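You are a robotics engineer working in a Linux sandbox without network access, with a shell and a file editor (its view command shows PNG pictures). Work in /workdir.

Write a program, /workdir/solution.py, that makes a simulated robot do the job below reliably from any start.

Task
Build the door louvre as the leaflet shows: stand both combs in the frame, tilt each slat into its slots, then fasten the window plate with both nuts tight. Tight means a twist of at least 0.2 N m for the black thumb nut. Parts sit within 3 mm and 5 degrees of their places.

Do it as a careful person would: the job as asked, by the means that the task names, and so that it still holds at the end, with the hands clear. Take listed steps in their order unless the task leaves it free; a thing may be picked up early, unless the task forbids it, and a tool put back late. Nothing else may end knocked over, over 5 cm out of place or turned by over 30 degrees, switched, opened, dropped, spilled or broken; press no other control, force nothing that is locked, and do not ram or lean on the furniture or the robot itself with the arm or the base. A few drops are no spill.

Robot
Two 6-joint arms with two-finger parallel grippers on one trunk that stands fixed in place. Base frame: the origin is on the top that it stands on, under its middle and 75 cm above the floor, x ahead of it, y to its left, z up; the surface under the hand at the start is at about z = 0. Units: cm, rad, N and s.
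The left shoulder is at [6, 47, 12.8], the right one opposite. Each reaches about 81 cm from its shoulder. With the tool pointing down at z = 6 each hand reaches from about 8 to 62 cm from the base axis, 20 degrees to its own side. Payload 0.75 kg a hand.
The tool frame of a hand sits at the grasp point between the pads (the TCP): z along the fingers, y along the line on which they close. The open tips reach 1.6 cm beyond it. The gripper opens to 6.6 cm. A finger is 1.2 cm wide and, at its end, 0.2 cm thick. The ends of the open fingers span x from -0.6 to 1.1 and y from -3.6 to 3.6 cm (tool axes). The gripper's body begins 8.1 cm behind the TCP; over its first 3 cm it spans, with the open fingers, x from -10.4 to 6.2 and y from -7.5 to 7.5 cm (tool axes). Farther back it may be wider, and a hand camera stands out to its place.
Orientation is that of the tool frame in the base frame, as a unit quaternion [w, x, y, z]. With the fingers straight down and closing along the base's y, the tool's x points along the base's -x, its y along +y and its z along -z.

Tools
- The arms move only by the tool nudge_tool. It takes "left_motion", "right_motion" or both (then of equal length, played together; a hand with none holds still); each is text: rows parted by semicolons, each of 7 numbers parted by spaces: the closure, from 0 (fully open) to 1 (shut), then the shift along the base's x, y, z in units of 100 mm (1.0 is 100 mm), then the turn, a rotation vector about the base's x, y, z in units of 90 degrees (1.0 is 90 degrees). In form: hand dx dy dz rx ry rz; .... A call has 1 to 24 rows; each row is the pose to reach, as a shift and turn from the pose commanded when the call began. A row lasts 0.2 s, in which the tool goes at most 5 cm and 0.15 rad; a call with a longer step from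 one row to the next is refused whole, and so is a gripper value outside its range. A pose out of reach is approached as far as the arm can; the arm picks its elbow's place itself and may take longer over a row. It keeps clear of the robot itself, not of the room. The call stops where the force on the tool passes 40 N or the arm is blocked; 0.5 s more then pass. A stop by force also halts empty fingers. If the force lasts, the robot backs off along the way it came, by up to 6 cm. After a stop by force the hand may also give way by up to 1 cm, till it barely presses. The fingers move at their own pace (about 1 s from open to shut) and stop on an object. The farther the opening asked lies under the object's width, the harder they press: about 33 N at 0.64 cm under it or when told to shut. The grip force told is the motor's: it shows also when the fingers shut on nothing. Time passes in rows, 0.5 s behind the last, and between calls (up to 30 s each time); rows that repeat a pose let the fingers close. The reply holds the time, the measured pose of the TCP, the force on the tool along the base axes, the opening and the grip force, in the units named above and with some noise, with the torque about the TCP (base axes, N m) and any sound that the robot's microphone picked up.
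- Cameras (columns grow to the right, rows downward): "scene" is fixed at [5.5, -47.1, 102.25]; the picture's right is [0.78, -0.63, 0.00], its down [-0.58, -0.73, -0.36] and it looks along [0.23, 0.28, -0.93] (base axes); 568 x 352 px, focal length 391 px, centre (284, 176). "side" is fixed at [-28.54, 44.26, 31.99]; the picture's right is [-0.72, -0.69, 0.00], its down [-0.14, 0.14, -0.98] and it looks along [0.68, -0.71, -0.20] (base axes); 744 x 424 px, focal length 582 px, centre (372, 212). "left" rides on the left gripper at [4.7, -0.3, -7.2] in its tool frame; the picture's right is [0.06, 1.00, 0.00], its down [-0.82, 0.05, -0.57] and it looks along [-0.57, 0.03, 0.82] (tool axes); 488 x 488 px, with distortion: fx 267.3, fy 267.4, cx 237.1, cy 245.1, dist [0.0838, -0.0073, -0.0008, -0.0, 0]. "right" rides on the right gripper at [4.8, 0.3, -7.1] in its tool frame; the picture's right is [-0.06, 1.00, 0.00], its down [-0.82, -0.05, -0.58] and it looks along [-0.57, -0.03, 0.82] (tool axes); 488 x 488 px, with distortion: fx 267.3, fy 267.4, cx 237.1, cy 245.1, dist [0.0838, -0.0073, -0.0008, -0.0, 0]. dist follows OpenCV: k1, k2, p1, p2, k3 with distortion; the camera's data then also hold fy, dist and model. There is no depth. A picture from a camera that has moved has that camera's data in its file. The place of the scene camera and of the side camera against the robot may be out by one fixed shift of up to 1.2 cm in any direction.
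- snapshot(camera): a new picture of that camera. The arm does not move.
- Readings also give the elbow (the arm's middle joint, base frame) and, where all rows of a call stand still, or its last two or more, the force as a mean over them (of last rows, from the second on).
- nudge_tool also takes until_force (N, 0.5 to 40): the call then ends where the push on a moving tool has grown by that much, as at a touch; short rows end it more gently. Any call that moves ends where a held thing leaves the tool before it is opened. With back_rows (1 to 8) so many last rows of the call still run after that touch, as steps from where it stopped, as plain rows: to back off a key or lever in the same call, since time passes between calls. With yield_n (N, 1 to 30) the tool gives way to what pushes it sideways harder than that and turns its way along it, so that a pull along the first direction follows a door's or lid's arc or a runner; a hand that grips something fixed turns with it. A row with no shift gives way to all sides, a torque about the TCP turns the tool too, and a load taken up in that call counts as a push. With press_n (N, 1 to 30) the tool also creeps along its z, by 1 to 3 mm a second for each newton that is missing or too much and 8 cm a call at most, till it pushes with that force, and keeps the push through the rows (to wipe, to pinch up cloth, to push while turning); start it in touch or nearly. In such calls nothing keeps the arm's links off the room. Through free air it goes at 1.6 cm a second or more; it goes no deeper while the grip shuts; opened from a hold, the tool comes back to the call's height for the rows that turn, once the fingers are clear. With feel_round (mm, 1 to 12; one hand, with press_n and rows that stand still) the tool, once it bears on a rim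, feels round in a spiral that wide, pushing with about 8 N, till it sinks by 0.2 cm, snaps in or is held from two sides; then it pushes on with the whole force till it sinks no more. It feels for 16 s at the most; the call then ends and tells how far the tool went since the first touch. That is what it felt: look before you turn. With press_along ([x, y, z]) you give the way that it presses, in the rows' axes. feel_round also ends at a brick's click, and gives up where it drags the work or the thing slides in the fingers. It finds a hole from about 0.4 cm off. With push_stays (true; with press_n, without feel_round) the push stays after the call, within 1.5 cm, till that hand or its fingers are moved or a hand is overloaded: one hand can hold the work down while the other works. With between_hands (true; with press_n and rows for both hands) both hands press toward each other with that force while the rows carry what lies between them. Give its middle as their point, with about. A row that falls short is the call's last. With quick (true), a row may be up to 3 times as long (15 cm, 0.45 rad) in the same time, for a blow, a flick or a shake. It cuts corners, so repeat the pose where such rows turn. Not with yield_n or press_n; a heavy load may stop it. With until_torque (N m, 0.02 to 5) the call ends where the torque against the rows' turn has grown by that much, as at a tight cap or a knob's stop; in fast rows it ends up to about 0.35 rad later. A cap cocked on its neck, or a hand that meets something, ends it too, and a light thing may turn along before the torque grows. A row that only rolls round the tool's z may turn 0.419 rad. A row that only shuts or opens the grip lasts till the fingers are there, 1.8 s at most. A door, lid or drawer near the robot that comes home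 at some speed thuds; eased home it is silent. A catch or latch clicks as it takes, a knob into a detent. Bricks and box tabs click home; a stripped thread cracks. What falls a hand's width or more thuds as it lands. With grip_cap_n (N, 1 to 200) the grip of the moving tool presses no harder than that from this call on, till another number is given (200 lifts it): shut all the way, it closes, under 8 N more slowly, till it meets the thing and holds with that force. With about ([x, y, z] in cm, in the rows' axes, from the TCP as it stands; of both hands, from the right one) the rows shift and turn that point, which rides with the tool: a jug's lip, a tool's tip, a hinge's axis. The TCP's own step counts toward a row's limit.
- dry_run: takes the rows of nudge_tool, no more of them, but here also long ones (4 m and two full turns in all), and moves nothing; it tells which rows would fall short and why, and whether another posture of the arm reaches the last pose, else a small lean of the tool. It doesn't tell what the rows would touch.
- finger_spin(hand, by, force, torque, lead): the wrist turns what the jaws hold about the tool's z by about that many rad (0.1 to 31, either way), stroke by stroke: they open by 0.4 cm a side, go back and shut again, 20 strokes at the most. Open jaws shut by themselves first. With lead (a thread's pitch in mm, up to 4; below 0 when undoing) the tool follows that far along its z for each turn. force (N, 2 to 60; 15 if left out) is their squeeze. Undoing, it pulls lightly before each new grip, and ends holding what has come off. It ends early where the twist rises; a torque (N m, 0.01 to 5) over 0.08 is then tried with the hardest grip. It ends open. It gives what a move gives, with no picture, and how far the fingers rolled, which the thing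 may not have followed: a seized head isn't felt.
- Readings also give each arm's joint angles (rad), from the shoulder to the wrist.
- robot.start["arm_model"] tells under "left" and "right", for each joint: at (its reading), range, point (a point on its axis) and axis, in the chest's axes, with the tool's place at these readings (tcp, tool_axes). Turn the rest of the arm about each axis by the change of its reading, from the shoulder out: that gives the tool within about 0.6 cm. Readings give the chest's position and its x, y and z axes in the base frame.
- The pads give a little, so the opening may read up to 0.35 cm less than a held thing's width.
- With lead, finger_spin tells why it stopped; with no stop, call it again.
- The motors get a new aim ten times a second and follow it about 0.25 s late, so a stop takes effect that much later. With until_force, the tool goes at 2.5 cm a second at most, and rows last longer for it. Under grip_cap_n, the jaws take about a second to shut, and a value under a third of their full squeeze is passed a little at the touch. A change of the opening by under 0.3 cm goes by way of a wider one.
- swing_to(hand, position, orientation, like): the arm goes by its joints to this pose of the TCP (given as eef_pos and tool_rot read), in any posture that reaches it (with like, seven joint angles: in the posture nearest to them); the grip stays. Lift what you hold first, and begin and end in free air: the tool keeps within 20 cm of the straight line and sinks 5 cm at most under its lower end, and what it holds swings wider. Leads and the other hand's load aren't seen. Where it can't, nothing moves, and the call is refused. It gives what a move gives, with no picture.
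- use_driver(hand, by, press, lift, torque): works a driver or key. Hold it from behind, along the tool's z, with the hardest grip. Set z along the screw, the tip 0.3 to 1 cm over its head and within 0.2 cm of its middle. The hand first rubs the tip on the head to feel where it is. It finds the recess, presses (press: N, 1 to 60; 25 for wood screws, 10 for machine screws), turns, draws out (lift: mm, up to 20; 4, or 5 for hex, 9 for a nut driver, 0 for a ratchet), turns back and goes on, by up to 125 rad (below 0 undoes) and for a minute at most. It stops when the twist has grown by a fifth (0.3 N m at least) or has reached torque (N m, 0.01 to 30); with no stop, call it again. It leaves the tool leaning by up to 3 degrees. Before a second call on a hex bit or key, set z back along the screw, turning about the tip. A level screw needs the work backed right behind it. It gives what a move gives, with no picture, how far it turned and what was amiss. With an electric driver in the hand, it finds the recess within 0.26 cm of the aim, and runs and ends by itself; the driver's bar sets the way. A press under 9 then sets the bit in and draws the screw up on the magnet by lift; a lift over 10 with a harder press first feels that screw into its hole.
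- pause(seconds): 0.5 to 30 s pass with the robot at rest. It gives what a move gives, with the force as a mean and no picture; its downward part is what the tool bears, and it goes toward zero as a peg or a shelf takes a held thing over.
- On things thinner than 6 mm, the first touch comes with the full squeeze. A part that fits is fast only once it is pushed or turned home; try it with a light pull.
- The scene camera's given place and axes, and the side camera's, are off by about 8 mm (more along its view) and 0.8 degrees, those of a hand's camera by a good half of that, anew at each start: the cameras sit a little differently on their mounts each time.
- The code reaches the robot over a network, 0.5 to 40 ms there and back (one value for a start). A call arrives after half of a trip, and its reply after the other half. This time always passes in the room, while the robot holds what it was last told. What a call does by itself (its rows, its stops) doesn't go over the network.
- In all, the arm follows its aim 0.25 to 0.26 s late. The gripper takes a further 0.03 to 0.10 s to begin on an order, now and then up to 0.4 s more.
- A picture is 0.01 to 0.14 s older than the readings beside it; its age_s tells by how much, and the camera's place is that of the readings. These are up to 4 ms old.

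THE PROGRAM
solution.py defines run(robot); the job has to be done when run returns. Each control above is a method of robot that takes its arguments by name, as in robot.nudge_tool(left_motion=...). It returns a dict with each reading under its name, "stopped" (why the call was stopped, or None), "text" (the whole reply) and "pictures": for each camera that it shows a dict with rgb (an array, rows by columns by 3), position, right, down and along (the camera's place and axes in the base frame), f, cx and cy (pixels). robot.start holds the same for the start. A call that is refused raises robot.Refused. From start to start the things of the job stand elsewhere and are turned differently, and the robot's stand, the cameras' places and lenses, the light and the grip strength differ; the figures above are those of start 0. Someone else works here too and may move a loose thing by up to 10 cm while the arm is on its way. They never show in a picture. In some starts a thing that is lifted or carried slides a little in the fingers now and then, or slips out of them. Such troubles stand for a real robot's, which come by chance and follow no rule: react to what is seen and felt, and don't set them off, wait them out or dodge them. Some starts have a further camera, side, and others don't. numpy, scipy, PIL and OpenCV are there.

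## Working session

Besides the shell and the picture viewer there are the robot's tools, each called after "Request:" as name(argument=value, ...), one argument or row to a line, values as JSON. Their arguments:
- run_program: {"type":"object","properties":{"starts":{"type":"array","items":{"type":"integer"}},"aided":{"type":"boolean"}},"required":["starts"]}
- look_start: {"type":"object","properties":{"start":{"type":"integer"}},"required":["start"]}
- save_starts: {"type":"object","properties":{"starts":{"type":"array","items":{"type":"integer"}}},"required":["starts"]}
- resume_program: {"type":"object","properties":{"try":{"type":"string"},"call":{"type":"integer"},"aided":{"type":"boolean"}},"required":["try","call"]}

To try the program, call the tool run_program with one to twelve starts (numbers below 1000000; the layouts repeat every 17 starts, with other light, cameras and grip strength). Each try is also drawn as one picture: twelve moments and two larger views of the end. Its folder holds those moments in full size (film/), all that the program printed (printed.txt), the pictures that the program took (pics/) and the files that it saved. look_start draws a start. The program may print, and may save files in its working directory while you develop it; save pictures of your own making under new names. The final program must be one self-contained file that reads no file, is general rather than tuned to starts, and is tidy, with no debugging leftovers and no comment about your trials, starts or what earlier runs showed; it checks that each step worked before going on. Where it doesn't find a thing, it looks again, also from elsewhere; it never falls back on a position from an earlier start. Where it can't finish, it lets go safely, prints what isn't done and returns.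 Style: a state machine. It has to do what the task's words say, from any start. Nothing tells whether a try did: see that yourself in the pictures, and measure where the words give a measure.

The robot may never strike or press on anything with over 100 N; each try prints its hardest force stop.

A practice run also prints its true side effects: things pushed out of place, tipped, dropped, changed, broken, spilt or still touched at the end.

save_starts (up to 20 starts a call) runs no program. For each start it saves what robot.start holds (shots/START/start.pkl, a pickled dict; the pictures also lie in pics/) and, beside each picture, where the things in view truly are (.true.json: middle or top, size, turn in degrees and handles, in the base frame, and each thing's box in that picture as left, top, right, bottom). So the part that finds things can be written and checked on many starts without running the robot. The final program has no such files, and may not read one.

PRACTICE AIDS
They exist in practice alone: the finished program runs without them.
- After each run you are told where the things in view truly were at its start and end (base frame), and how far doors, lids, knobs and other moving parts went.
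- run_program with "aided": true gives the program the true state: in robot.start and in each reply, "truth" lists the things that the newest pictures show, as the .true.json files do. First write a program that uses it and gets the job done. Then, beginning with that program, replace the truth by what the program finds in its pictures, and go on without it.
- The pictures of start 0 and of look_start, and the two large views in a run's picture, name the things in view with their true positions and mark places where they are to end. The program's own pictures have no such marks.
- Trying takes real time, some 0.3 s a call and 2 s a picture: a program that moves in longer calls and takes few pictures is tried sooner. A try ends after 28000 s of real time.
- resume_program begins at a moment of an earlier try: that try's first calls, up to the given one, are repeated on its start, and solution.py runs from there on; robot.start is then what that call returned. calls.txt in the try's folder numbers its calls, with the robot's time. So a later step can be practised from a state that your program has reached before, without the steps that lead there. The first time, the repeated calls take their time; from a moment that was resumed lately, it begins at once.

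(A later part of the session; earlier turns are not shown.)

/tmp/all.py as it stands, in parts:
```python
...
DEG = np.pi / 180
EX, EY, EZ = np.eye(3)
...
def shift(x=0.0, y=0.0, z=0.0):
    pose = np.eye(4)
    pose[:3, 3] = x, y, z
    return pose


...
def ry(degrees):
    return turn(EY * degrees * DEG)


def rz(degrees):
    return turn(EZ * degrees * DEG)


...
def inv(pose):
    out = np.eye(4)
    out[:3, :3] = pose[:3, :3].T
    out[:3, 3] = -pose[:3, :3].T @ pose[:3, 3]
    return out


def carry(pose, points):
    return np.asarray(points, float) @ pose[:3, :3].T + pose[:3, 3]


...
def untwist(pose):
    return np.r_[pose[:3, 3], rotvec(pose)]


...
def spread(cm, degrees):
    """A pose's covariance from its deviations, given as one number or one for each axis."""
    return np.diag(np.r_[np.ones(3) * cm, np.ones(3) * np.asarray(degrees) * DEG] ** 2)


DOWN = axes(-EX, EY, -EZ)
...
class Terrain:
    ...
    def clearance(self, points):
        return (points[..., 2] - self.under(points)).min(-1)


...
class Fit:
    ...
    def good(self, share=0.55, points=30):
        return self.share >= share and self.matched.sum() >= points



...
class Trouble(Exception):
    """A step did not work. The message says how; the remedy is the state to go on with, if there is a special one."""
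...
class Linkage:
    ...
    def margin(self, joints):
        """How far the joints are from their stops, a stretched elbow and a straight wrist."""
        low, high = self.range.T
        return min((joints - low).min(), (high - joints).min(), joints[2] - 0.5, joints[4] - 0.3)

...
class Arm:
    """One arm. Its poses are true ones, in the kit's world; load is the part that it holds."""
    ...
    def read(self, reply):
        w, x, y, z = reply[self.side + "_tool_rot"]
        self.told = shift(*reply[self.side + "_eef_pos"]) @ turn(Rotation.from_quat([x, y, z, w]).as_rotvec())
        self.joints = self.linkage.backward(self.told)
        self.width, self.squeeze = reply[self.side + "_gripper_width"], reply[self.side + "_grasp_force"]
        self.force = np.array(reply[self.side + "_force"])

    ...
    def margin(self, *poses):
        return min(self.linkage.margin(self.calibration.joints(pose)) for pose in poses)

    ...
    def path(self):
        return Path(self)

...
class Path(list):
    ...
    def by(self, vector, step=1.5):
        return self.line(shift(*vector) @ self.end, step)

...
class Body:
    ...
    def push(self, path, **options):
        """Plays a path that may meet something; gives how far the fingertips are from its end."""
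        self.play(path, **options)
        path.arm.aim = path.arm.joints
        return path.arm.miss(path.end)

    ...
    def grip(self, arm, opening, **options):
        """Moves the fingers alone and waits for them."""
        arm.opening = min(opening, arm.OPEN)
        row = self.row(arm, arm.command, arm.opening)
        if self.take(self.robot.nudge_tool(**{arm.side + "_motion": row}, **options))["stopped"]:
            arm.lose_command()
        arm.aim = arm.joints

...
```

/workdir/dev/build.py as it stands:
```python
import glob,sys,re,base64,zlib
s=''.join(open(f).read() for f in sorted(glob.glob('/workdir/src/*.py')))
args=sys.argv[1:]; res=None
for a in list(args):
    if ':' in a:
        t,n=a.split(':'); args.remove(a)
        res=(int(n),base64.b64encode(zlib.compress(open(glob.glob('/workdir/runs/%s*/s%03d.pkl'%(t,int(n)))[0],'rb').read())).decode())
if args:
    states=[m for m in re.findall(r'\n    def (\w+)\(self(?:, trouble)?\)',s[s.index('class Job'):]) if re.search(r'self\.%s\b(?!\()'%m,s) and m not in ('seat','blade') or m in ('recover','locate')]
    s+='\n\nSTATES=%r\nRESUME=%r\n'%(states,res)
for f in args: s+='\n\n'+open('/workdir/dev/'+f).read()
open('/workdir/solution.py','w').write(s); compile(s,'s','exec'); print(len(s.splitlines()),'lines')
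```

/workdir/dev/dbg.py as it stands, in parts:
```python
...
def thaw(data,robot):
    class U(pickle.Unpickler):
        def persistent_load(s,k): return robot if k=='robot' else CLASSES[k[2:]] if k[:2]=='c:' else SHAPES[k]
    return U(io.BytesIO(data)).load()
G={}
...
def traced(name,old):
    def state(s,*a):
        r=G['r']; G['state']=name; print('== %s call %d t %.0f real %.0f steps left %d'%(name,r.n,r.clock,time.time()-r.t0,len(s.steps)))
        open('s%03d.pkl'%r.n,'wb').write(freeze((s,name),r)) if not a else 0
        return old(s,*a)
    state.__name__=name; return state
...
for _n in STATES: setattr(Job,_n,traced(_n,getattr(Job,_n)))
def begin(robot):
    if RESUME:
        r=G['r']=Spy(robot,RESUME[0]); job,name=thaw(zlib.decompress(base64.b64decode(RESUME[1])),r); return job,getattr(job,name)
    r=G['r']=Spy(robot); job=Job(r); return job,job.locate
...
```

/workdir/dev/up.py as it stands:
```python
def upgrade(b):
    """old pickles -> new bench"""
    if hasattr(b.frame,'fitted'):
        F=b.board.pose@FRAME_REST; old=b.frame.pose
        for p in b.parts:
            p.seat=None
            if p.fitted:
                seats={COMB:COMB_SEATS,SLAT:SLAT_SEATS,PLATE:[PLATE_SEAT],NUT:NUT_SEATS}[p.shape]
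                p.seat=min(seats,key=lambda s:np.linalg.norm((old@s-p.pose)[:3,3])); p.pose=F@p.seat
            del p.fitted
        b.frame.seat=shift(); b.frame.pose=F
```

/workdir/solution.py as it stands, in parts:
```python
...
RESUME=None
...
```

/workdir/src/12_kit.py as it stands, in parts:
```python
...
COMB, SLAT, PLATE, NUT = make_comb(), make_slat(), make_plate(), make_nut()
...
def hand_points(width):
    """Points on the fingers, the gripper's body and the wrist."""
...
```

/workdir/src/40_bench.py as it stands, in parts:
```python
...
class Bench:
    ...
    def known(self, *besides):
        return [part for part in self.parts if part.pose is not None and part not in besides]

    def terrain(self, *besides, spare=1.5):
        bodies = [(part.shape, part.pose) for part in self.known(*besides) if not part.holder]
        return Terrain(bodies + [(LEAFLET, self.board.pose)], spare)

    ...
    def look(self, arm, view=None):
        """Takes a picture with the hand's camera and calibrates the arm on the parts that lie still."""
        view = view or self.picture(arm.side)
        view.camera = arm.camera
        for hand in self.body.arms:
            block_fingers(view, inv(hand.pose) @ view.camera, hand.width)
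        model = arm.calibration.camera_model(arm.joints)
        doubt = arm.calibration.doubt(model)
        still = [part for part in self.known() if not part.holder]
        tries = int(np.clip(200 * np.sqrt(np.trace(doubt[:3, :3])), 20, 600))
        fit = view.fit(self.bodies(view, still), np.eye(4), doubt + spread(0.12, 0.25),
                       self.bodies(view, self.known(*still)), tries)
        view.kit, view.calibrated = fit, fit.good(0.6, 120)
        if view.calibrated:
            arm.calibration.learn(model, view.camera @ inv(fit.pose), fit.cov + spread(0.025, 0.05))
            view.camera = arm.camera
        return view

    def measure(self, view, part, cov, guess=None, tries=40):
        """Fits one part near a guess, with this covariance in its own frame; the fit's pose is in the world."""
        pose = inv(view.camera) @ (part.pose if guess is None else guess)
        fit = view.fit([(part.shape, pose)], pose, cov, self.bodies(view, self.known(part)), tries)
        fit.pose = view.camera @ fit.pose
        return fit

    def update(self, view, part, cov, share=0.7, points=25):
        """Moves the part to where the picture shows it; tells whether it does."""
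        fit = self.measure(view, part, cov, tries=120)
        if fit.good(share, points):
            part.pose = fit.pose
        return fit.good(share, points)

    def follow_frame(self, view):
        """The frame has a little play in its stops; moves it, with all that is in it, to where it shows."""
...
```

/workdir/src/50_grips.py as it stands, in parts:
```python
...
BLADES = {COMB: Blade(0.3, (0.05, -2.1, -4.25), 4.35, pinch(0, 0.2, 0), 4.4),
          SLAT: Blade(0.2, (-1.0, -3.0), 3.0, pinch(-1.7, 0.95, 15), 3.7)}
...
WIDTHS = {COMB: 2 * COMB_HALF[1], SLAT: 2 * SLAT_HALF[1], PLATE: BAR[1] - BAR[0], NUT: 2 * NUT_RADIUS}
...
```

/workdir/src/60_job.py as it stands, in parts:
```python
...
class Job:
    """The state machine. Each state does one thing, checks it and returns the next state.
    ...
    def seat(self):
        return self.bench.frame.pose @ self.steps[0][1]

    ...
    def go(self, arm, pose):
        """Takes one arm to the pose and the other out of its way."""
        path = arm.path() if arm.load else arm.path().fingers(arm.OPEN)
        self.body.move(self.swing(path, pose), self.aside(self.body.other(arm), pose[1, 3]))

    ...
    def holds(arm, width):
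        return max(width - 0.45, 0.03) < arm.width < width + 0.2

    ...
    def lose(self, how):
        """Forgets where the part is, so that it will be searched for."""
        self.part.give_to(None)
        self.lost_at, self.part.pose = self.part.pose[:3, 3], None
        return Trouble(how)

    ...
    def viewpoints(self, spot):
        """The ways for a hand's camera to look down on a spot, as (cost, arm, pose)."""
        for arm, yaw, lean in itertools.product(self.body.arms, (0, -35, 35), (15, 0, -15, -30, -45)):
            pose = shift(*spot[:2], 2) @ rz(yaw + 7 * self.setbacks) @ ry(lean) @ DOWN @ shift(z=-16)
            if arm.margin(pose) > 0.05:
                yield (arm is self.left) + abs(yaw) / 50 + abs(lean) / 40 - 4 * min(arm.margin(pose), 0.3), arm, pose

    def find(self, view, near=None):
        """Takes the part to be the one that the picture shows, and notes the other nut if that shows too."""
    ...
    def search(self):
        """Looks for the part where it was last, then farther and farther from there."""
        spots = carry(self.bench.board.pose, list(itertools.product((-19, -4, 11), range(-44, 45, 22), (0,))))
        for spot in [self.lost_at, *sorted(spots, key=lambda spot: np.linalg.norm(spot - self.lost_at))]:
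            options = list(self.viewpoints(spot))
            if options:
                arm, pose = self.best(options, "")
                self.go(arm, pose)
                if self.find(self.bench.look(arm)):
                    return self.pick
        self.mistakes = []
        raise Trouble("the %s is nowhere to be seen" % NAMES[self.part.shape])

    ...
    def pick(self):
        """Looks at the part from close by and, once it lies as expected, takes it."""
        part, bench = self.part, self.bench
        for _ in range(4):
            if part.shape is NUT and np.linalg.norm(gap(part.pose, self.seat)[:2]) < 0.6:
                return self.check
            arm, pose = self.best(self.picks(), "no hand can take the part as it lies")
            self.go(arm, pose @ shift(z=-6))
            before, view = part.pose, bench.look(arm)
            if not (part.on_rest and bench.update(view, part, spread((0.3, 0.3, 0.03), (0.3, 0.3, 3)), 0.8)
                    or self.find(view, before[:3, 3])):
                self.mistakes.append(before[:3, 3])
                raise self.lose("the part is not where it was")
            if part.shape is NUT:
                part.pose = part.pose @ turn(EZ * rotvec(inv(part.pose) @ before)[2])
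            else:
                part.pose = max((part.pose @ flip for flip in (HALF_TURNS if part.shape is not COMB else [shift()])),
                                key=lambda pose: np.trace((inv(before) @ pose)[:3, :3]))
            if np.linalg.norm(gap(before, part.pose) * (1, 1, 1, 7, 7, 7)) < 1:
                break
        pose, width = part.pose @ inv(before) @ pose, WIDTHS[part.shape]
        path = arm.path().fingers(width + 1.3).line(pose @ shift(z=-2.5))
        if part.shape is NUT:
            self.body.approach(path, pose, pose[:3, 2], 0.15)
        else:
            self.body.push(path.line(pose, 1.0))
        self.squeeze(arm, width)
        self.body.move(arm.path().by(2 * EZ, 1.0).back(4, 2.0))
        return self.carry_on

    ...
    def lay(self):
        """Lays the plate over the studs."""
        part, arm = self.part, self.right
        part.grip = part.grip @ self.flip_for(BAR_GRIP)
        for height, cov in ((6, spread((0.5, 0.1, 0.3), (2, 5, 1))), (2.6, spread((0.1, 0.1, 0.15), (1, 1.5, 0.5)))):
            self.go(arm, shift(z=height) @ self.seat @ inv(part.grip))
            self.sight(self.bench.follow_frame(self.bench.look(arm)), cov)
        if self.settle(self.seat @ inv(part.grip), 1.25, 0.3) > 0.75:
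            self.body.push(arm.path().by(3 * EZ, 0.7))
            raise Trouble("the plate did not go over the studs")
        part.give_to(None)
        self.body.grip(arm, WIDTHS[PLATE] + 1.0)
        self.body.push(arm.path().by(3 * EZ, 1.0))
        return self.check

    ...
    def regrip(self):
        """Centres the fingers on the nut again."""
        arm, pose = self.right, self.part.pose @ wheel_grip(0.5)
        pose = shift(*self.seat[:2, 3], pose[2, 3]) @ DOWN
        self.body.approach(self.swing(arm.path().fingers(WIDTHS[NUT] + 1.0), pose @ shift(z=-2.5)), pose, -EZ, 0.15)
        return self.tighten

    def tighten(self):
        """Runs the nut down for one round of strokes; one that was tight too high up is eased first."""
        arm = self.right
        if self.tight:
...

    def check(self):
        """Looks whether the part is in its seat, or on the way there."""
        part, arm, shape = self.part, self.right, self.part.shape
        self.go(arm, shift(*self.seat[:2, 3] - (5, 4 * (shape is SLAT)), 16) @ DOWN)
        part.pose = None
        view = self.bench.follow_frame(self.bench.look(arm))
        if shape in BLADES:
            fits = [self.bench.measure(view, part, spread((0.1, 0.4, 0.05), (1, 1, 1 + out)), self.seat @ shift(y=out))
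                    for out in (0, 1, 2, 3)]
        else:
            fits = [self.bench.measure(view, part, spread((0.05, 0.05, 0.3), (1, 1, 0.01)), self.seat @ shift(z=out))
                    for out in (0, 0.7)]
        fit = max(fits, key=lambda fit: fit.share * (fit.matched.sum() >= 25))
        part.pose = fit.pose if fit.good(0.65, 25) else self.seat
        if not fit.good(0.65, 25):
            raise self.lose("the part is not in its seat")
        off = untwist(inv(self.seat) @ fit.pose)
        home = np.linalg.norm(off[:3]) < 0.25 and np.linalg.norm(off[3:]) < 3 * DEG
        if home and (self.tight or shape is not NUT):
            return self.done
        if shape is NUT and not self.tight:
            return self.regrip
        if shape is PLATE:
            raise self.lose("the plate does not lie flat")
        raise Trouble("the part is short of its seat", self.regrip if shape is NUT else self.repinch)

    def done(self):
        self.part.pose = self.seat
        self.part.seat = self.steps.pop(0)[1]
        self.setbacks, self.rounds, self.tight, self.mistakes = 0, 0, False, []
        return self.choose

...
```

View /workdir/v/a.png

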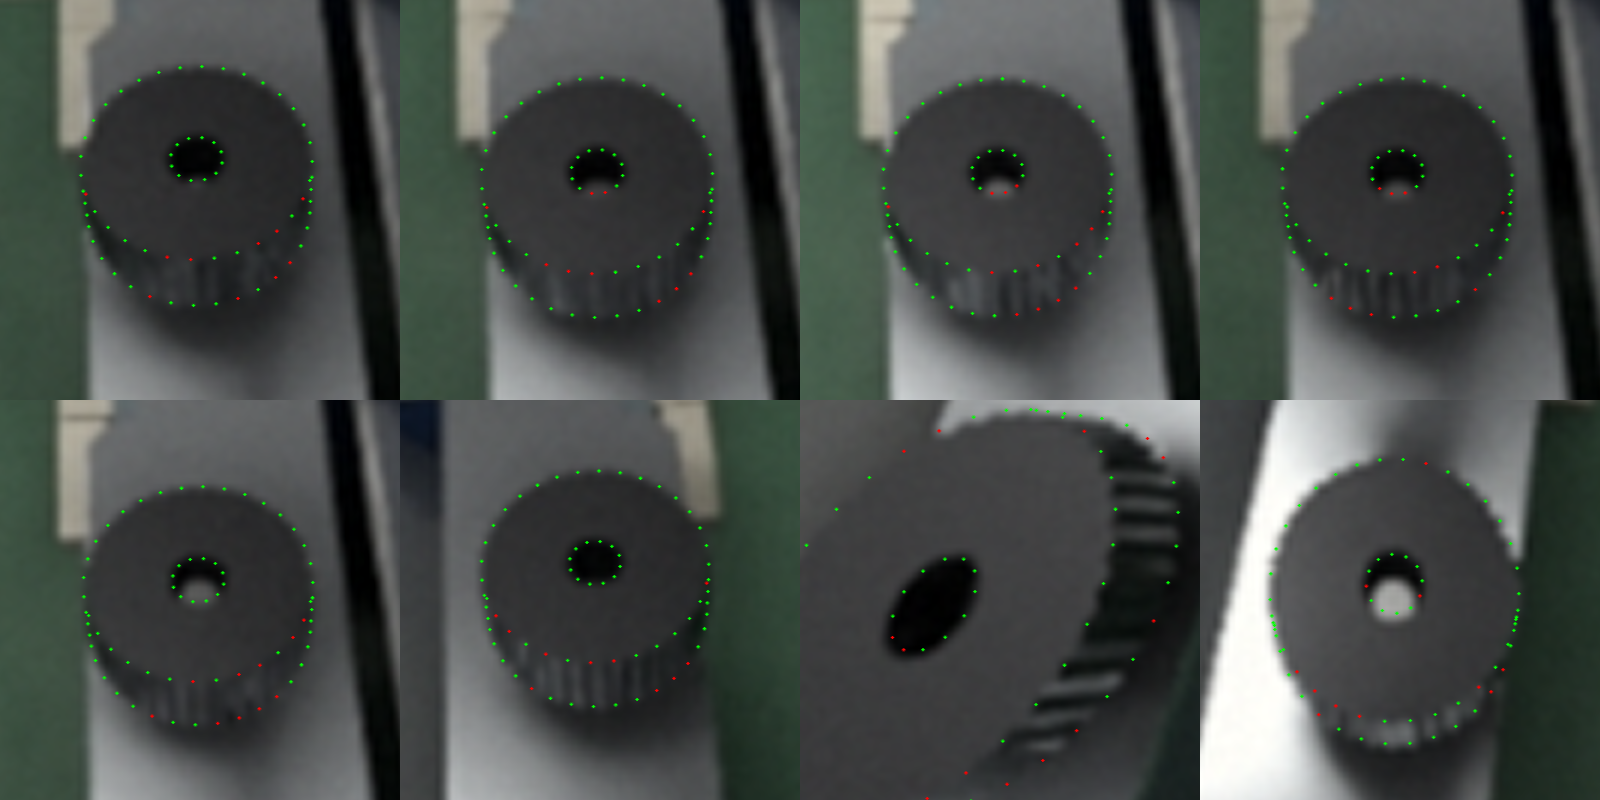

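```bash
cd /workdir && sed -n '/== lay call 320/,/== search/p' runs/012_start0/printed.txt | cut -c1-150; python3 - <<'EOF'
p='src/40_bench.py'; s=open(p).read()
s=s.replace("still = [part for part in self.known() if not part.holder]","still = [part for part in self.parts if part.on_rest or part.seat is not None]")
open(p,'w').write(s)

p='src/50_grips.py'; s=open(p).read()
s+='''

def near_seat(shape):
    """The ways a part can sit in its seat or short of it, as (offset, covariance)."""
    if shape in BLADES:
        return [(shift(y=out), spread((0.1, 0.4, 0.05), (1, 1, 1 + out))) for out in range(4)]
    if shape is NUT:
        return [(shift(z=out), spread((0.05, 0.05, 0.3), (1, 1, 0.01))) for out in (0, 0.7)]
    perched = [shift(z=0.65) @ ry(3), shift(z=0.65) @ ry(-3), shift(z=1.3)]
    return [(shift(), spread(0.1, 0.5))] + [(offset, spread((0.3, 0.3, 0.2), (3, 1, 2))) for offset in perched]
'''
open(p,'w').write(s)

p='src/60_job.py'; s=open(p).read()
a=s.index('    def check(self):'); b=s.index('    def done(self):')
s=s[:a]+'''    def check(self):
        """Looks whether the part is in its seat, or on the way there; if need be from a second side."""
        part, arm, bench, shape = self.part, self.right, self.bench, self.part.shape
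        for back, aside in ((5, 4 * (shape is SLAT)), (8, 9)):
            self.go(arm, shift(*self.seat[:2, 3] - (back, aside), 16) @ DOWN)
            view = bench.follow_frame(bench.look(arm))
            fits = [bench.measure(view, part, cov, self.seat @ offset) for offset, cov in near_seat(shape)]
            fit = max(fits, key=lambda fit: fit.share * (fit.matched.sum() >= 25))
            if fit.good(0.65, 25):
                break
        else:
            part.pose = self.seat
            raise self.lose("the part is not in its seat")
        part.pose, off = fit.pose, untwist(inv(self.seat) @ fit.pose)
        if shape is NUT:
            if not self.tight:
                return self.regrip
            home = off[2] < 0.15
        else:
            home = np.linalg.norm(off[:3]) < 0.25 and np.linalg.norm(off[3:]) < 3 * DEG
        if not home:
            raise Trouble("the part is short of its seat", {NUT: self.regrip, PLATE: self.pick}.get(shape, self.repinch))
        return self.done

'''+s[b:]
s=s.replace('''        for arm, yaw, lean in itertools.product(self.body.arms, (0, -35, 35), (15, 0, -15, -30, -45)):
            pose = shift(*spot[:2], 2) @ rz(yaw + 7 * self.setbacks) @ ry(lean) @ DOWN @ shift(z=-16)
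            if arm.margin(pose) > 0.05:
''','''        terrain, hand = self.bench.terrain(), hand_points(Arm.OPEN)
        for arm, yaw, lean in itertools.product(self.body.arms, (0, -35, 35), (15, 0, -15, -30, -45)):
            pose = shift(*spot[:2], 2) @ rz(yaw + 15 * ((self.setbacks + 1) % 3 - 1)) @ ry(lean) @ DOWN @ shift(z=-16)
            if arm.margin(pose) > 0.05 and terrain.clearance(carry(pose, hand)) > 2:
''')
s=s.replace('''        self.mistakes = []
        raise Trouble("the %s is nowhere''','''        self.mistakes, self.setbacks = [], self.setbacks + 1
        raise Trouble("the %s is nowhere''')
s=s.replace('''                    or self.find(view, before[:3, 3])):
''','''                    or self.find(view, before[:3, 3])
                    or part.shape is not NUT and bench.update(view, part, spread(0.2, 1.5), 0.8)):
''')
s=s.replace("1.25, 0.3) > 0.75:","1.25, 0) > 0.42:")
s=s.replace('''pose, -EZ, 0.15)
        return self.tighten
''','''pose, -EZ, 0.15)
        self.body.grip(arm, 0)
        if not self.holds(arm, WIDTHS[NUT]):
            raise Trouble("the fingers did not close on the nut")
        return self.tighten
''')
open(p,'w').write(s)
p='dev/dbg.py'; s=open(p).read()
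s=s.replace("job,name=thaw(zlib.decompress(base64.b64decode(RESUME[1])),r); return","job,name=thaw(zlib.decompress(base64.b64decode(RESUME[1])),r); upgrade(job.bench); return")
s=s.replace("def begin(robot):",open('dev/up.py').read()+"def begin(robot):")
open(p,'w').write(s)
p='dev/build.py'; s=open(p).read()
s=s.replace("m not in ('seat','blade')","m not in ('seat','blade','picks')")
open(p,'w').write(s)
EOF
grep -n "picks" src/60_job.py
```

```text
== lay call 320 t 468 real 858 steps left 3
 321 471.4 move  r [-0.02 -0.12 -0.08 -0.18  0.1  -0.18] F [-1.7 -1.7 -3.1] w 2.14
 321 471.4 move  l [ 0.1  -0.03  0.2  -0.23 -0.41 -0.3 ] F [ 0.6  0.5 -1.7] w 6.58
 322       look  r 0.91 355 [-0.06 -0.    0.09 -0.03  0.21  0.03]
           frame           [-0.02  0.05 -0.04 -0.   -0.    0.12] tot [ 0.02  0.04  0.02 -0.04  0.04  0.01]
           meas    0.94 119 [-0.03 -0.01 -0.04  0.09 -0.15 -0.02]
 323 472.9 move  r [ 0.02  0.01  0.05 -0.05  0.02  0.28] F [-0.2 -0.4 -1.5] w 2.14
 323 472.9 move  l [-0.01  0.08 -0.09  0.44  0.05 -0.19] F [ 0.9 -0.7  2.5] w 6.58
 324       look  r 0.92 307 [-0.04 -0.04  0.03  0.03  0.05  0.04]
           frame           [ 0.   -0.03 -0.03 -0.    0.   -0.07] tot [ 0.02  0.02 -0.01 -0.04  0.04 -0.06]
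           meas    0.95 120 [-0.01 -0.    0.   -0.02 -0.01  0.01]
 325 474.5 move  r [-0.08  0.08 -0.09  0.12  0.16  0.17] F [ 0.6  0.4 -0.6] w 2.14
 326 479.9 push  r [ 0.11  0.06  0.04  0.04 -0.26 -0.16] F [ 3.7  2.3 -3.4] w 2.14
 327 481.2 push  r [-0.11 -0.12 -0.04 -0.05  0.15 -0.17] F [-2.1  0.2  1.8] w 2.14
 328 482.1 grip  r [ 0.03 -0.06 -0.13 -0.24  0.08 -0.  ] F [-1.4 -1.   0.2] w 3.25
 329 483.2 push  r [ 0.18  0.05  0.25  0.35 -0.64  0.13] F [ 0.5  0.3 -2.2] w 3.25
== check call 329 t 483 real 896 steps left 3
 330 486.6 move  r [ 0.14  0.14  0.19  0.26 -0.2  -0.14] F [ 0.2 -0.2 -1.7] w 6.54
 330 486.6 move  l [ 0.08 -0.14  0.22 -0.47 -0.53 -0.31] F [ 0.8 -0.3 -0.9] w 6.58
 331       look  r 0.46 688 [-0.04  0.02  0.02  0.09  0.07 -0.02]
           frame           [ 0.  0.  0.  0. -0.  0.] tot [ 0.02  0.02 -0.01 -0.04  0.04 -0.06]
           meas    0.95 295 [-0.    0.11  0.06  0.38  0.29  0.  ]
           meas    0.95 295 [-0.01  0.12 -0.63  0.39  0.28  0.  ]
   TRUTH small window plate [-0.1  0.   0. ] 90.0 0   seen [-0.11 -0.01  0.06 -0.29  0.38  0.  ]
== done call 331 t 487 real 901 steps left 3
== choose call 331 t 487 real 901 steps left 2
== search call 331 t 487 real 901 steps left 2
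177:    def picks(self):
198:            arm, pose = self.best(self.picks(), "no hand can take the part as it lies")
530:        """Takes stock after a setback and picks the state to go on with."""
```

```bash
cd /workdir/dev && cat > e6.py <<'EOF'
# plate and nuts only, no spinning
def _t(s):
    s.body.grip(s.right,WIDTHS[NUT]+1.0); s.body.push(s.right.path().by(3*EZ,1.0)); return s.check
_t.__name__='tighten'; Job.tighten=traced('tighten',_t)
Job.regrip=traced('regrip',lambda s:s.done)
def run(robot):
    job,state=begin(robot)
    if not RESUME: job.steps=job.steps[11:]
    job.PATIENCE=5
    job.run(state); print('END',G['r'].n,G['r'].clock,time.time()-G['r'].t0)
EOF
python3 build.py dbg.py e6.py
```

```text
2005 lines
```

Request:
run_program(
  starts=[13,1,8,12],
  aided=true,
)

```text
start 13: the program ran to its end; ended at 303 s after 129 calls; force stops 0; side effects: none; picture: runs/013_start13/film.png
truly, at the start (base frame, cm): comb plate middle [25.0, -24.5, 2.9], turned -90.0 degrees; comb plate middle [36.2, -59.0, 2.9], turned 0.0 degrees; louvre slat middle [43.6, -6.5, 2.8], turned -90.0 degrees; louvre slat middle [29.8, -6.5, 2.8], turned -90.0 degrees; louvre slat middle [43.6, -0.3, 2.8], turned -90.0 degrees; louvre slat middle [29.8, -0.3, 2.8], turned -90.0 degrees; louvre slat middle [43.6, 5.9, 2.8], turned -90.0 degrees; louvre slat middle [29.8, 5.9, 2.8], turned -90.0 degrees; louvre slat middle [43.6, 12.1, 2.8], turned -90.0 degrees; louvre slat middle [29.8, 12.1, 2.8], turned -90.0 degrees; louvre slat middle [31.2, -24.5, 2.8], turned 0.0 degrees; small window plate middle [36.2, -47.3, 2.8], turned 0.0 degrees; black thumb nut middle [20.7, -4.4, 1.2], turned -68.0 degrees; black thumb nut middle [20.6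, -9.7, 1.0], turned 57.0 degrees; louvre frame middle [42.4, -24.5, 4.3], turned -90.0 degrees; green kitting board middle [36.2, -24.5, 1.4], turned -90.0 degrees
truly, at the end (base frame, cm): comb plate middle [25.0, -24.5, 2.9], turned -90.0 degrees; comb plate middle [36.2, -59.0, 2.9], turned 0.0 degrees; louvre slat middle [43.6, -6.5, 2.8], turned -90.0 degrees; louvre slat middle [29.8, -6.5, 2.8], turned -90.0 degrees; louvre slat middle [43.6, -0.3, 2.8], turned -90.0 degrees; louvre slat middle [29.8, -0.3, 2.8], turned -90.0 degrees; louvre slat middle [43.6, 5.9, 2.8], turned -90.0 degrees; louvre slat middle [29.8, 5.9, 2.8], turned -90.0 degrees; louvre slat middle [43.6, 12.1, 2.8], turned -90.0 degrees; louvre slat middle [29.8, 12.1, 2.8], turned -90.0 degrees; louvre slat middle [31.2, -24.5, 2.8], turned 0.0 degrees; small window plate middle [42.5, -24.5, 6.1], turned 90.0 degrees; black thumb nut middle [20.7, -4.3, 1.2], turned -67.0 degrees; black thumb nut middle [42.4, -12.7, 7.6], turned 67.0 degrees; green kitting board middle [36.2, -24.5, 1.4], turned -90.0 degrees; louvre frame middle [42.4, -24.5, 4.3], turned -90.0 degrees
     look  r 0.86 1016 [-0.06 -0.07 -0.05  0.07 -0.   -0.04]
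           find    ['0.48 [53.2 -6.   4.2] 47', '0.44 [ 39.  -16.1   7.6] 56', '0.35 [ 42.6 -28.9   7.3] 133', '0.33 [53.1 -6.   3.9] 124']
 118 264.3 move  r [ 0.45  0.41 -0.91  0.03 -2.41  1.02] F [1.2 0.6 0.7] w 6.56
 118 264.3 move  l [-0.01  0.07 -0.04  0.04  0.01  0.08] F [-2.3  1.4 -0.9] w 6.59
 119       look  r 0.90 813 [-0.04 -0.18 -0.06  0.07  0.15  0.03]
           find    ['0.69 [ 41.6 -43.2   2.6] 35', '0.68 [ 41.4 -50.9   2.6] 38', '0.68 [ 41.6 -50.8   2.5] 34', '0.67 [ 41.4 -43.2   2.6] 37']
 120 271.6 move  r [ 0.37  0.45  0.03 -1.16  0.33  0.02] F [-4.4  2.2 -1.5] w 6.56
 120 271.6 move  l [0.02 0.04 0.03 0.04 0.02 0.19] F [-0.7  1.6 -0.6] w 6.59
 121       look  r 1.00 160 [-0.02 -0.01  0.06 -0.12 -0.06 -0.03]
           find    ['0.40 [ 52.5 -73.7   1.3] 79']
 122 277.2 move  r [ 0.43  0.67  0.3  -1.46 -0.4  -0.84] F [ 3.1 -1.6  1. ] w 6.56
 122 277.2 move  l [0.05 0.02 0.01 0.15 0.02 0.18] F [-1.6  1.9  0. ] w 6.59
 123       look  r 0.97 341 [-0.01  0.06 -0.04  0.12  0.07 -0.01]
           find    ['0.22 [ 32.7 -73.    1.3] 82', '0.19 [ 53.6 -45.4   7.4] 109', '0.15 [ 53.6 -45.5   7.4] 71', '0.05 [ 54.2 -73.4   1.4] 78']
 124 283.9 move  r [ 0.79 -1.47  0.24 -1.25  2.21 -0.77] F [1.9 1.9 0.6] w 6.56
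 124 283.9 move  l [ 0.05  0.09 -0.04  0.03  0.01  0.19] F [ 2.2 -2.8  0.9] w 6.59
 125       look  r 0.91 1394 [-0.03 -0.1  -0.08 -0.19 -0.09  0.02]
           find    ['0.50 [ 39.8 -31.4   7.5] 33', '0.46 [ 35.9 -31.3   2.6] 134', '0.45 [ 44.9 -11.6   7.1] 28', '0.44 [ 39.7 -31.5   7.5] 138']
 126 291.0 move  r [ 1.95  0.26  0.15 -2.89 -1.46  0.58] F [ 0.6 -2.5  1.2] w 6.56
 126 291.0 move  l [-0.07 -0.15  0.17 -0.19 -0.21 -0.28] F [ 0.1  0.6 -0.2] w 6.59
 127       look  r 0.97 428 [-0.06 -0.01 -0.07  0.02  0.05 -0.03]
           find    ['0.59 [ 41.8 -52.5   2.6] 40', '0.54 [ 41.9 -52.4   2.6] 139', '0.21 [ 45.  -73.6   1.4] 78', '0.12 [ 36.7 -73.7   1.3] 77']
 128 299.3 move  r [ 1.89 -1.5  -1.36 -3.99  3.48 -0.44] F [-3.2 -4.5 -1.3] w 6.56
 128 299.3 move  l [-0.   -0.05 -0.02 -0.05  0.05  0.24] F [ 1.9 -2.   0.1] w 6.59
Setback in search: the right hand fell short
== give_up call 128 t 299 real 482 steps left 1
== finish call 128 t 299 real 482 steps left 1
 129 303.1 move  l [ 0.01  0.15  0.01 -0.22  0.01  0.14] F [ 2.1 -2.1  0.6] w 6.59
 129 303.1 move  r [ 0.1  -0.57 -0.07 -1.18  1.08 -0.79] F [1.1 0.3 1.7] w 6.56
Not done: 1 x thumb nut
END 129 303.1 486.0193226337433

start 1: the program ran to its end; ended at 283 s after 129 calls; force stops 0; side effects: none; picture: runs/013_start1/film.png
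truly, at the start (base frame, cm): comb plate middle [25.0, -24.5, 2.9], turned -90.0 degrees; comb plate middle [36.2, -59.0, 2.9], turned 0.0 degrees; louvre slat middle [43.6, -6.5, 2.8], turned -90.0 degrees; louvre slat middle [29.8, -6.5, 2.8], turned -90.0 degrees; louvre slat middle [43.6, -0.3, 2.8], turned -90.0 degrees; louvre slat middle [29.8, -0.3, 2.8], turned -90.0 degrees; louvre slat middle [43.6, 5.9, 2.8], turned -90.0 degrees; louvre slat middle [29.8, 5.9, 2.8], turned -90.0 degrees; louvre slat middle [43.6, 12.1, 2.8], turned -90.0 degrees; louvre slat middle [29.8, 12.1, 2.8], turned -90.0 degrees; louvre slat middle [31.2, -24.5, 2.8], turned 0.0 degrees; small window plate middle [36.2, -47.3, 2.8], turned 0.0 degrees; black thumb nut middle [20.4, -0.9, 1.0], turned 56.0 degrees; black thumb nut middle [15.3, -24.5, 0.8], turned -23.0 degrees; louvre frame middle [42.4, -24.5, 4.3], turned -90.0 degrees; green kitting board middle [36.2, -24.5, 1.4], turned -90.0 degrees
truly, at the end (base frame, cm): comb plate middle [25.0, -24.5, 2.9], turned -90.0 degrees; comb plate middle [36.2, -59.0, 2.9], turned 0.0 degrees; louvre slat middle [43.6, -6.5, 2.8], turned -90.0 degrees; louvre slat middle [29.8, -6.5, 2.8], turned -90.0 degrees; louvre slat middle [43.6, -0.3, 2.8], turned -90.0 degrees; louvre slat middle [29.8, -0.3, 2.8], turned -90.0 degrees; louvre slat middle [43.6, 5.9, 2.8], turned -90.0 degrees; louvre slat middle [29.8, 5.9, 2.8], turned -90.0 degrees; louvre slat middle [43.6, 12.1, 2.8], turned -90.0 degrees; louvre slat middle [29.8, 12.1, 2.8], turned -90.0 degrees; louvre slat middle [31.2, -24.5, 2.8], turned 0.0 degrees; small window plate middle [42.4, -24.5, 6.1], turned 90.0 degrees; black thumb nut middle [20.4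, -0.9, 1.0], turned 56.0 degrees; black thumb nut middle [42.3, -12.7, 7.6], turned -20.0 degrees; green kitting board middle [36.2, -24.5, 1.4], turned -90.0 degrees; louvre frame middle [42.4, -24.5, 4.3], turned -90.0 degrees
1', '0.30 [ 12.1 -54.7   1.3] 70', '0.04 [ 27.9 -45.6   2.5] 56']
 117 250.9 move  r [ 0.12  0.6  -0.63  0.47  0.16  0.64] F [-2.6 -4.7 -0.8] w 6.59
 117 250.9 move  l [ 0.13  0.24 -0.12  0.22  0.08  0.08] F [ 1.3 -1.1 -0.1] w 6.59
 118       look  r 0.86 557 [ 0.    0.02  0.06 -0.02  0.04  0.02]
           find    ['0.41 [ 43.8 -13.8   7.4] 32', '0.26 [52.9 -7.2  4. ] 53', '0.24 [53.2 -7.   4. ] 20', '-0.22 [ 51.7 -22.4   2.4] 91']
 119 256.6 move  r [ 0.05  0.12  0.2   0.23 -0.11 -0.04] F [-2.8 -5.5 -1.7] w 6.59
 119 256.6 move  l [ 0.24  0.02  0.17 -0.45 -0.4   0.2 ] F [ 0.9 -0.4 -1.9] w 6.59
 120       look  r 0.94 1053 [-0.02  0.03  0.05  0.14  0.05 -0.01]
           find    ['0.38 [ 42.9 -10.1   7.3] 64', '0.36 [ 45.4 -11.7   7.4] 138', '0.33 [40.1 19.5  1.4] 52', '0.26 [ 45.3 -11.3   7.3] 96']
 121 261.7 move  r [-0.    0.04 -0.37 -0.8   0.32 -0.14] F [1.4 4.5 1.5] w 6.59
 121 261.7 move  l [ 0.1   0.03 -0.23  0.33  0.08 -0.15] F [ 0.  -0.5  1.1] w 6.59
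 122       look  r 0.90 1175 [-0.   -0.03 -0.01 -0.03 -0.07  0.03]
           find    ['0.81 [20.2 -0.9  1. ] 0', '0.77 [20.4 -0.9  1.2] 27', '0.53 [ 39.3 -16.5   7.4] 25', '0.52 [ 44.2 -13.5   7.4] 28']
 123 269.2 move  l [-0.15 -0.25  0.26 -0.25 -0.33  0.04] F [-3.5  2.8 -1.6] w 6.59
 123 269.2 move  r [-0.57 -0.09  0.16  0.09 -0.08  0.03] F [1.8 1.9 1.5] w 6.59
 124       look  l 1.00 196 [ 0.05  0.04 -0.05 -0.07 -0.08 -0.15]
           find    ['0.30 [40.8 20.3  1.3] 90', '0.29 [40.8 20.3  1.3] 88']
 125 273.2 move  l [ 0.21 -0.26 -0.22  0.16  0.04 -0.17] F [ 3.  -2.8  0.9] w 6.59
 125 273.2 move  r [ 0.1   0.05 -0.04  0.07 -0.05  0.06] F [-1.4 -1.2 -1.1] w 6.59
 126       look  l 0.95 344 [ 0.05 -0.01  0.02  0.08  0.01  0.05]
           find    ['0.19 [40.3 20.3  1.3] 90']
 127 278.0 move  l [-0.09  0.23  0.12  0.04 -0.14 -0.16] F [ 1.9 -2.4  0.1] w 6.59
 127 278.0 move  r [ 0.06 -0.04  0.06  0.18 -0.28  0.05] F [2.8 1.6 1. ] w 6.59
 128       look  l 0.84 361 [ 0.06 -0.05 -0.03  0.15  0.04  0.17]
           find    ['0.33 [27.8 27.4  1.4] 108', '0.27 [20.7  1.3  1.2] 110', '0.20 [20.7  1.4  1.3] 69', '-0.06 [20.8  2.4  2.5] 62']
Setback in search: the thumb nut is nowhere to be seen
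== give_up call 128 t 278 real 454 steps left 1
== finish call 128 t 278 real 454 steps left 1
 129 282.9 move  l [-0.03 -0.01 -0.13  0.09  0.21  0.32] F [-1.4  1.1 -0.4] w 6.59
 129 282.9 move  r [ 0.34 -0.    0.02 -0.09 -0.24 -0.39] F [ 1.8 -0.8  1.1] w 6.59
Not done: 1 x thumb nut
END 129 282.9 457.9188349246979

start 8: the program ran to its end; ended at 108 s after 68 calls; force stops 0; side effects: none; picture: runs/013_start8/film.png
truly, at the start (base frame, cm): comb plate middle [25.0, -24.5, 2.9], turned -90.0 degrees; comb plate middle [36.2, -59.0, 2.9], turned 0.0 degrees; louvre slat middle [43.6, -6.5, 2.8], turned -90.0 degrees; louvre slat middle [29.8, -6.5, 2.8], turned -90.0 degrees; louvre slat middle [43.6, -0.3, 2.8], turned -90.0 degrees; louvre slat middle [29.8, -0.3, 2.8], turned -90.0 degrees; louvre slat middle [43.6, 5.9, 2.8], turned -90.0 degrees; louvre slat middle [29.8, 5.9, 2.8], turned -90.0 degrees; louvre slat middle [43.6, 12.1, 2.8], turned -90.0 degrees; louvre slat middle [29.8, 12.1, 2.8], turned -90.0 degrees; louvre slat middle [31.2, -24.5, 2.8], turned 0.0 degrees; small window plate middle [36.2, -47.3, 2.8], turned 0.0 degrees; black thumb nut middle [20.2, 3.4, 1.3], turned -95.0 degrees; black thumb nut middle [17.9, -14.8, 0.8], turned -140.0 degrees; louvre frame middle [42.4, -24.5, 4.3], turned -90.0 degrees; green kitting board middle [36.2, -24.5, 1.4], turned -90.0 degrees
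truly, at the end (base frame, cm): comb plate middle [25.0, -24.5, 2.9], turned -90.0 degrees; comb plate middle [36.2, -59.0, 2.9], turned 0.0 degrees; louvre slat middle [43.6, -6.5, 2.8], turned -90.0 degrees; louvre slat middle [29.8, -6.5, 2.8], turned -90.0 degrees; louvre slat middle [43.6, -0.3, 2.8], turned -90.0 degrees; louvre slat middle [29.8, -0.3, 2.8], turned -90.0 degrees; louvre slat middle [43.6, 5.9, 2.8], turned -90.0 degrees; louvre slat middle [29.8, 5.9, 2.8], turned -90.0 degrees; louvre slat middle [43.6, 12.1, 2.8], turned -90.0 degrees; louvre slat middle [29.8, 12.1, 2.8], turned -90.0 degrees; louvre slat middle [31.2, -24.5, 2.8], turned 0.0 degrees; small window plate middle [42.4, -24.5, 6.1], turned 90.0 degrees; black thumb nut middle [20.2, 3.4, 1.3], turned -95.0 degrees; black thumb nut middle [42.3, -12.7, 7.6], turned -139.0 degrees; steel window plate middle [41.0, 53.0, 0.9], turned 0.0 degrees; steel window plate middle [41.0, 53.0, 0.8], turned 0.0 degrees
 [0.2 0.9 0.4] w 6.6
  62 103.5 move  l [ 0.02  0.31 -0.19  0.31  0.3  -0.21] F [-1.4  0.6 -0.7] w 6.6
Setback in search: the right hand fell short
== recover call 62 t 104 real 166 steps left 1
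== search call 62 t 104 real 166 steps left 1
  SAYS 63 nudge_tool right hand out of reach, approached as far as the arm can: row 1 (row 1: the arm would meet the robot's body; short by 2.2 cm and 0.14 rad) | stopped= None
  63 104.4 move  r [ -3.39  -0.34 -10.74   1.08 -43.62 -19.68] F [-0.4 -0.2  0.7] w 6.6
  63 104.4 move  l [ 0.02  0.3  -0.17  0.31  0.3  -0.21] F [-0.7  1.3 -1. ] w 6.6
Setback in search: the right hand fell short
== give_up call 63 t 104 real 168 steps left 1
== finish call 63 t 104 real 168 steps left 1
  SAYS 64 nudge_tool right hand out of reach, approached as far as the arm can: row 1 (row 1: the arm would meet the robot's body; short by 1.8 cm and 0.14 rad) | stopped= None
  64 105.3 move  l [ 0.03  1.05 -0.16  0.19  0.19 -0.21] F [-1.5  1.2 -0.5] w 6.6
  64 105.3 move  r [ -9.34  50.35 -10.74  -4.6  -43.18  -5.41] F [-0.4 -0.2 -0.2] w 6.6
Setback in finish: the right hand fell short
== give_up call 64 t 105 real 169 steps left 1
== finish call 64 t 105 real 169 steps left 1
  SAYS 65 nudge_tool right hand out of reach, approached as far as the arm can: row 1 (row 1: the arm would meet the robot's body; short by 4.8 cm and 0.07 rad) | stopped= None
  SAYS 66 nudge_tool right hand out of reach, approached as far as the arm can: row 1 (row 1: the arm would meet the robot's body; short by 2.1 cm and 0.035 rad) | stopped= None
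  66 106.8 move  l [ 0.03  0.82 -0.11  0.3   0.31 -0.55] F [-0.2  1.8 -0.7] w 6.6
  66 106.8 move  r [-10.88  48.74 -11.57  -3.39 -42.88  -5.36] F [-0.1  3.4 -1.1] w 6.6
Setback in finish: the right hand fell short
== give_up call 66 t 107 real 171 steps left 1
== finish call 66 t 107 real 171 steps left 1
  SAYS 67 nudge_tool right hand out of reach, approached as far as the arm can: row 1 (row 1: the arm would meet the robot's body; short by 4.7 cm and 0.07 rad) | stopped= None
  SAYS 68 nudge_tool right hand out of reach, approached as far as the arm can: row 1 (row 1: the arm would meet the robot's body; short by 4.4 cm and 0.087 rad) | stopped= None
  68 108.4 move  l [ 0.08  0.59 -0.09 -0.06 -0.14 -0.44] F [-0.7  1.5  0. ] w 6.6
  68 108.4 move  r [-10.88  48.7  -11.57  -3.39 -42.88  -5.36] F [ 0.3  4.8 -1.3] w 6.6
Setback in finish: the right hand fell short
Not done: 1 x thumb nut
END 68 108.4 173.75392031669617

start 12: the program ran to its end; ended at 68 s after 44 calls; force stops 0; side effects: none; picture: runs/013_start12/film.png
truly, at the start (base frame, cm): comb plate middle [25.0, -29.5, 2.9], turned -90.0 degrees; comb plate middle [36.2, -64.0, 2.9], turned 0.0 degrees; louvre slat middle [43.6, -11.5, 2.8], turned -90.0 degrees; louvre slat middle [29.8, -11.5, 2.8], turned -90.0 degrees; louvre slat middle [43.6, -5.3, 2.8], turned -90.0 degrees; louvre slat middle [29.8, -5.3, 2.8], turned -90.0 degrees; louvre slat middle [43.6, 0.9, 2.8], turned -90.0 degrees; louvre slat middle [29.8, 0.9, 2.8], turned -90.0 degrees; louvre slat middle [43.6, 7.1, 2.8], turned -90.0 degrees; louvre slat middle [29.8, 7.1, 2.8], turned -90.0 degrees; louvre slat middle [31.2, -29.5, 2.8], turned 0.0 degrees; small window plate middle [36.2, -52.3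, 2.8], turned 0.0 degrees; black thumb nut middle [53.1, 4.1, 0.8], turned 7.0 degrees; black thumb nut middle [17.4, -34.9, 0.8], turned -103.0 degrees; louvre frame middle [42.4, -29.5, 4.3], turned -90.0 degrees; green kitting board middle [36.2, -29.5, 1.4], turned -90.0 degrees
truly, at the end (base frame, cm): comb plate middle [25.0, -29.5, 2.9], turned -90.0 degrees; comb plate middle [36.2, -64.0, 2.9], turned 0.0 degrees; louvre slat middle [43.6, -11.5, 2.8], turned -90.0 degrees; louvre slat middle [29.8, -11.5, 2.8], turned -90.0 degrees; louvre slat middle [43.6, -5.3, 2.8], turned -90.0 degrees; louvre slat middle [29.8, -5.3, 2.8], turned -90.0 degrees; louvre slat middle [43.6, 0.9, 2.8], turned -90.0 degrees; louvre slat middle [29.8, 0.9, 2.8], turned -90.0 degrees; louvre slat middle [43.6, 7.1, 2.8], turned -90.0 degrees; louvre slat middle [29.8, 7.1, 2.8], turned -90.0 degrees; louvre slat middle [31.2, -29.5, 2.8], turned 0.0 degrees; small window plate middle [42.5, -29.5, 6.1], turned 90.0 degrees; black thumb nut middle [53.1, 4.1, 0.8], turned 7.0 degrees; black thumb nut middle [17.4, -34.9, 0.8], turned -103.0 degrees; green kitting board middle [36.2, -29.5, 1.4], turned -90.0 degrees; steel window plate middle [41.0, 48.0, 0.9], turned 0.0 degrees
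uld meet the robot's body; short by 0.3 cm and 0.0 rad) | stopped= None
  35  56.0 move  r [-0.08 -0.13  3.78 -0.06  0.15 -0.1 ] F [ 0.7 -0.1  1. ] w 3.84
Setback in pick: the right hand fell short
== recover call 35 t 56 real 94 steps left 2
  36  56.8 grip  r [-0.01 -0.01 -0.03 -0.11  0.11  0.  ] F [1.  0.2 1.8] w 3.84
  37  58.4 push  r [ 0.02  0.05  4.03  0.09 -0.24 -0.27] F [ 0.2  0.2 -1.8] w 3.84
== pick call 37 t 58 real 96 steps left 2
  38  60.0 move  r [-0.1  -0.12  4.02 -0.18  0.17  0.  ] F [ 0.2 -0.1  1. ] w 6.54
  38  60.0 move  l [-0.12  0.1   0.12  0.12 -0.07  0.02] F [ 1.3 -2.9  1. ] w 6.6
Setback in pick: the right hand fell short
== recover call 38 t 60 real 98 steps left 2
== search call 38 t 60 real 98 steps left 2
  39  61.4 move  r [-0.09 -0.11  4.12  0.44 -0.42 -0.1 ] F [ 0.5  1.  -0.6] w 6.54
  39  61.4 move  l [0.03 0.08 0.01 0.11 0.05 0.13] F [-2.3  1.9 -1. ] w 6.6
Setback in search: the right hand fell short
== recover call 39 t 61 real 99 steps left 2
== search call 39 t 61 real 99 steps left 2
  40  62.7 move  r [-0.15 -0.2   3.82 -0.15  0.5  -0.26] F [0.5 1.5 0.4] w 6.54
  40  62.7 move  l [ 0.07 -0.03 -0.02  0.23  0.16  0.25] F [-1.6  2.8 -1. ] w 6.6
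Setback in search: the right hand fell short
== recover call 40 t 63 real 100 steps left 2
== search call 40 t 63 real 100 steps left 2
  41  63.9 move  r [-0.05 -0.06  3.84 -0.27  0.57 -0.19] F [ 1.3 -0.6  1.6] w 6.54
  41  63.9 move  l [-0.02  0.09  0.04  0.   -0.07  0.25] F [ 2.4 -3.2  0.9] w 6.6
Setback in search: the right hand fell short
== give_up call 41 t 64 real 102 steps left 2
== finish call 41 t 64 real 102 steps left 2
  42  65.8 move  l [ 0.05 -0.01  0.16 -0.2  -0.02  0.03] F [ 0.8 -2.3  1.4] w 6.6
  42  65.8 move  r [-0.06  0.14  4.11  0.19  0.23  0.06] F [-0.7  1.  -0.7] w 6.54
Setback in finish: the right hand fell short
== give_up call 42 t 66 real 103 steps left 2
== finish call 42 t 66 real 103 steps left 2
  43  66.8 move  l [-0.05  0.06 -0.28  0.26  0.44 -0.07] F [ 0.  -0.6  0.3] w 6.6
  43  66.8 move  r [-0.12  0.08  4.1   0.18  0.58  0.05] F [0.1 0.1 0.8] w 6.54
Setback in finish: the right hand fell short
== give_up call 43 t 67 real 104 steps left 2
== finish call 43 t 67 real 104 steps left 2
  44  67.8 move  l [ 0.   -0.03  0.18 -0.2  -0.02 -0.2 ] F [ 0.1  0.4 -1.2] w 6.6
  44  67.8 move  r [-0.08  0.    3.94  0.18  0.58 -0.05] F [-0.7  0.8  2. ] w 6.54
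Setback in finish: the right hand fell short
Not done: 2 x thumb nut
END 44 67.8 104.9572069644928
```

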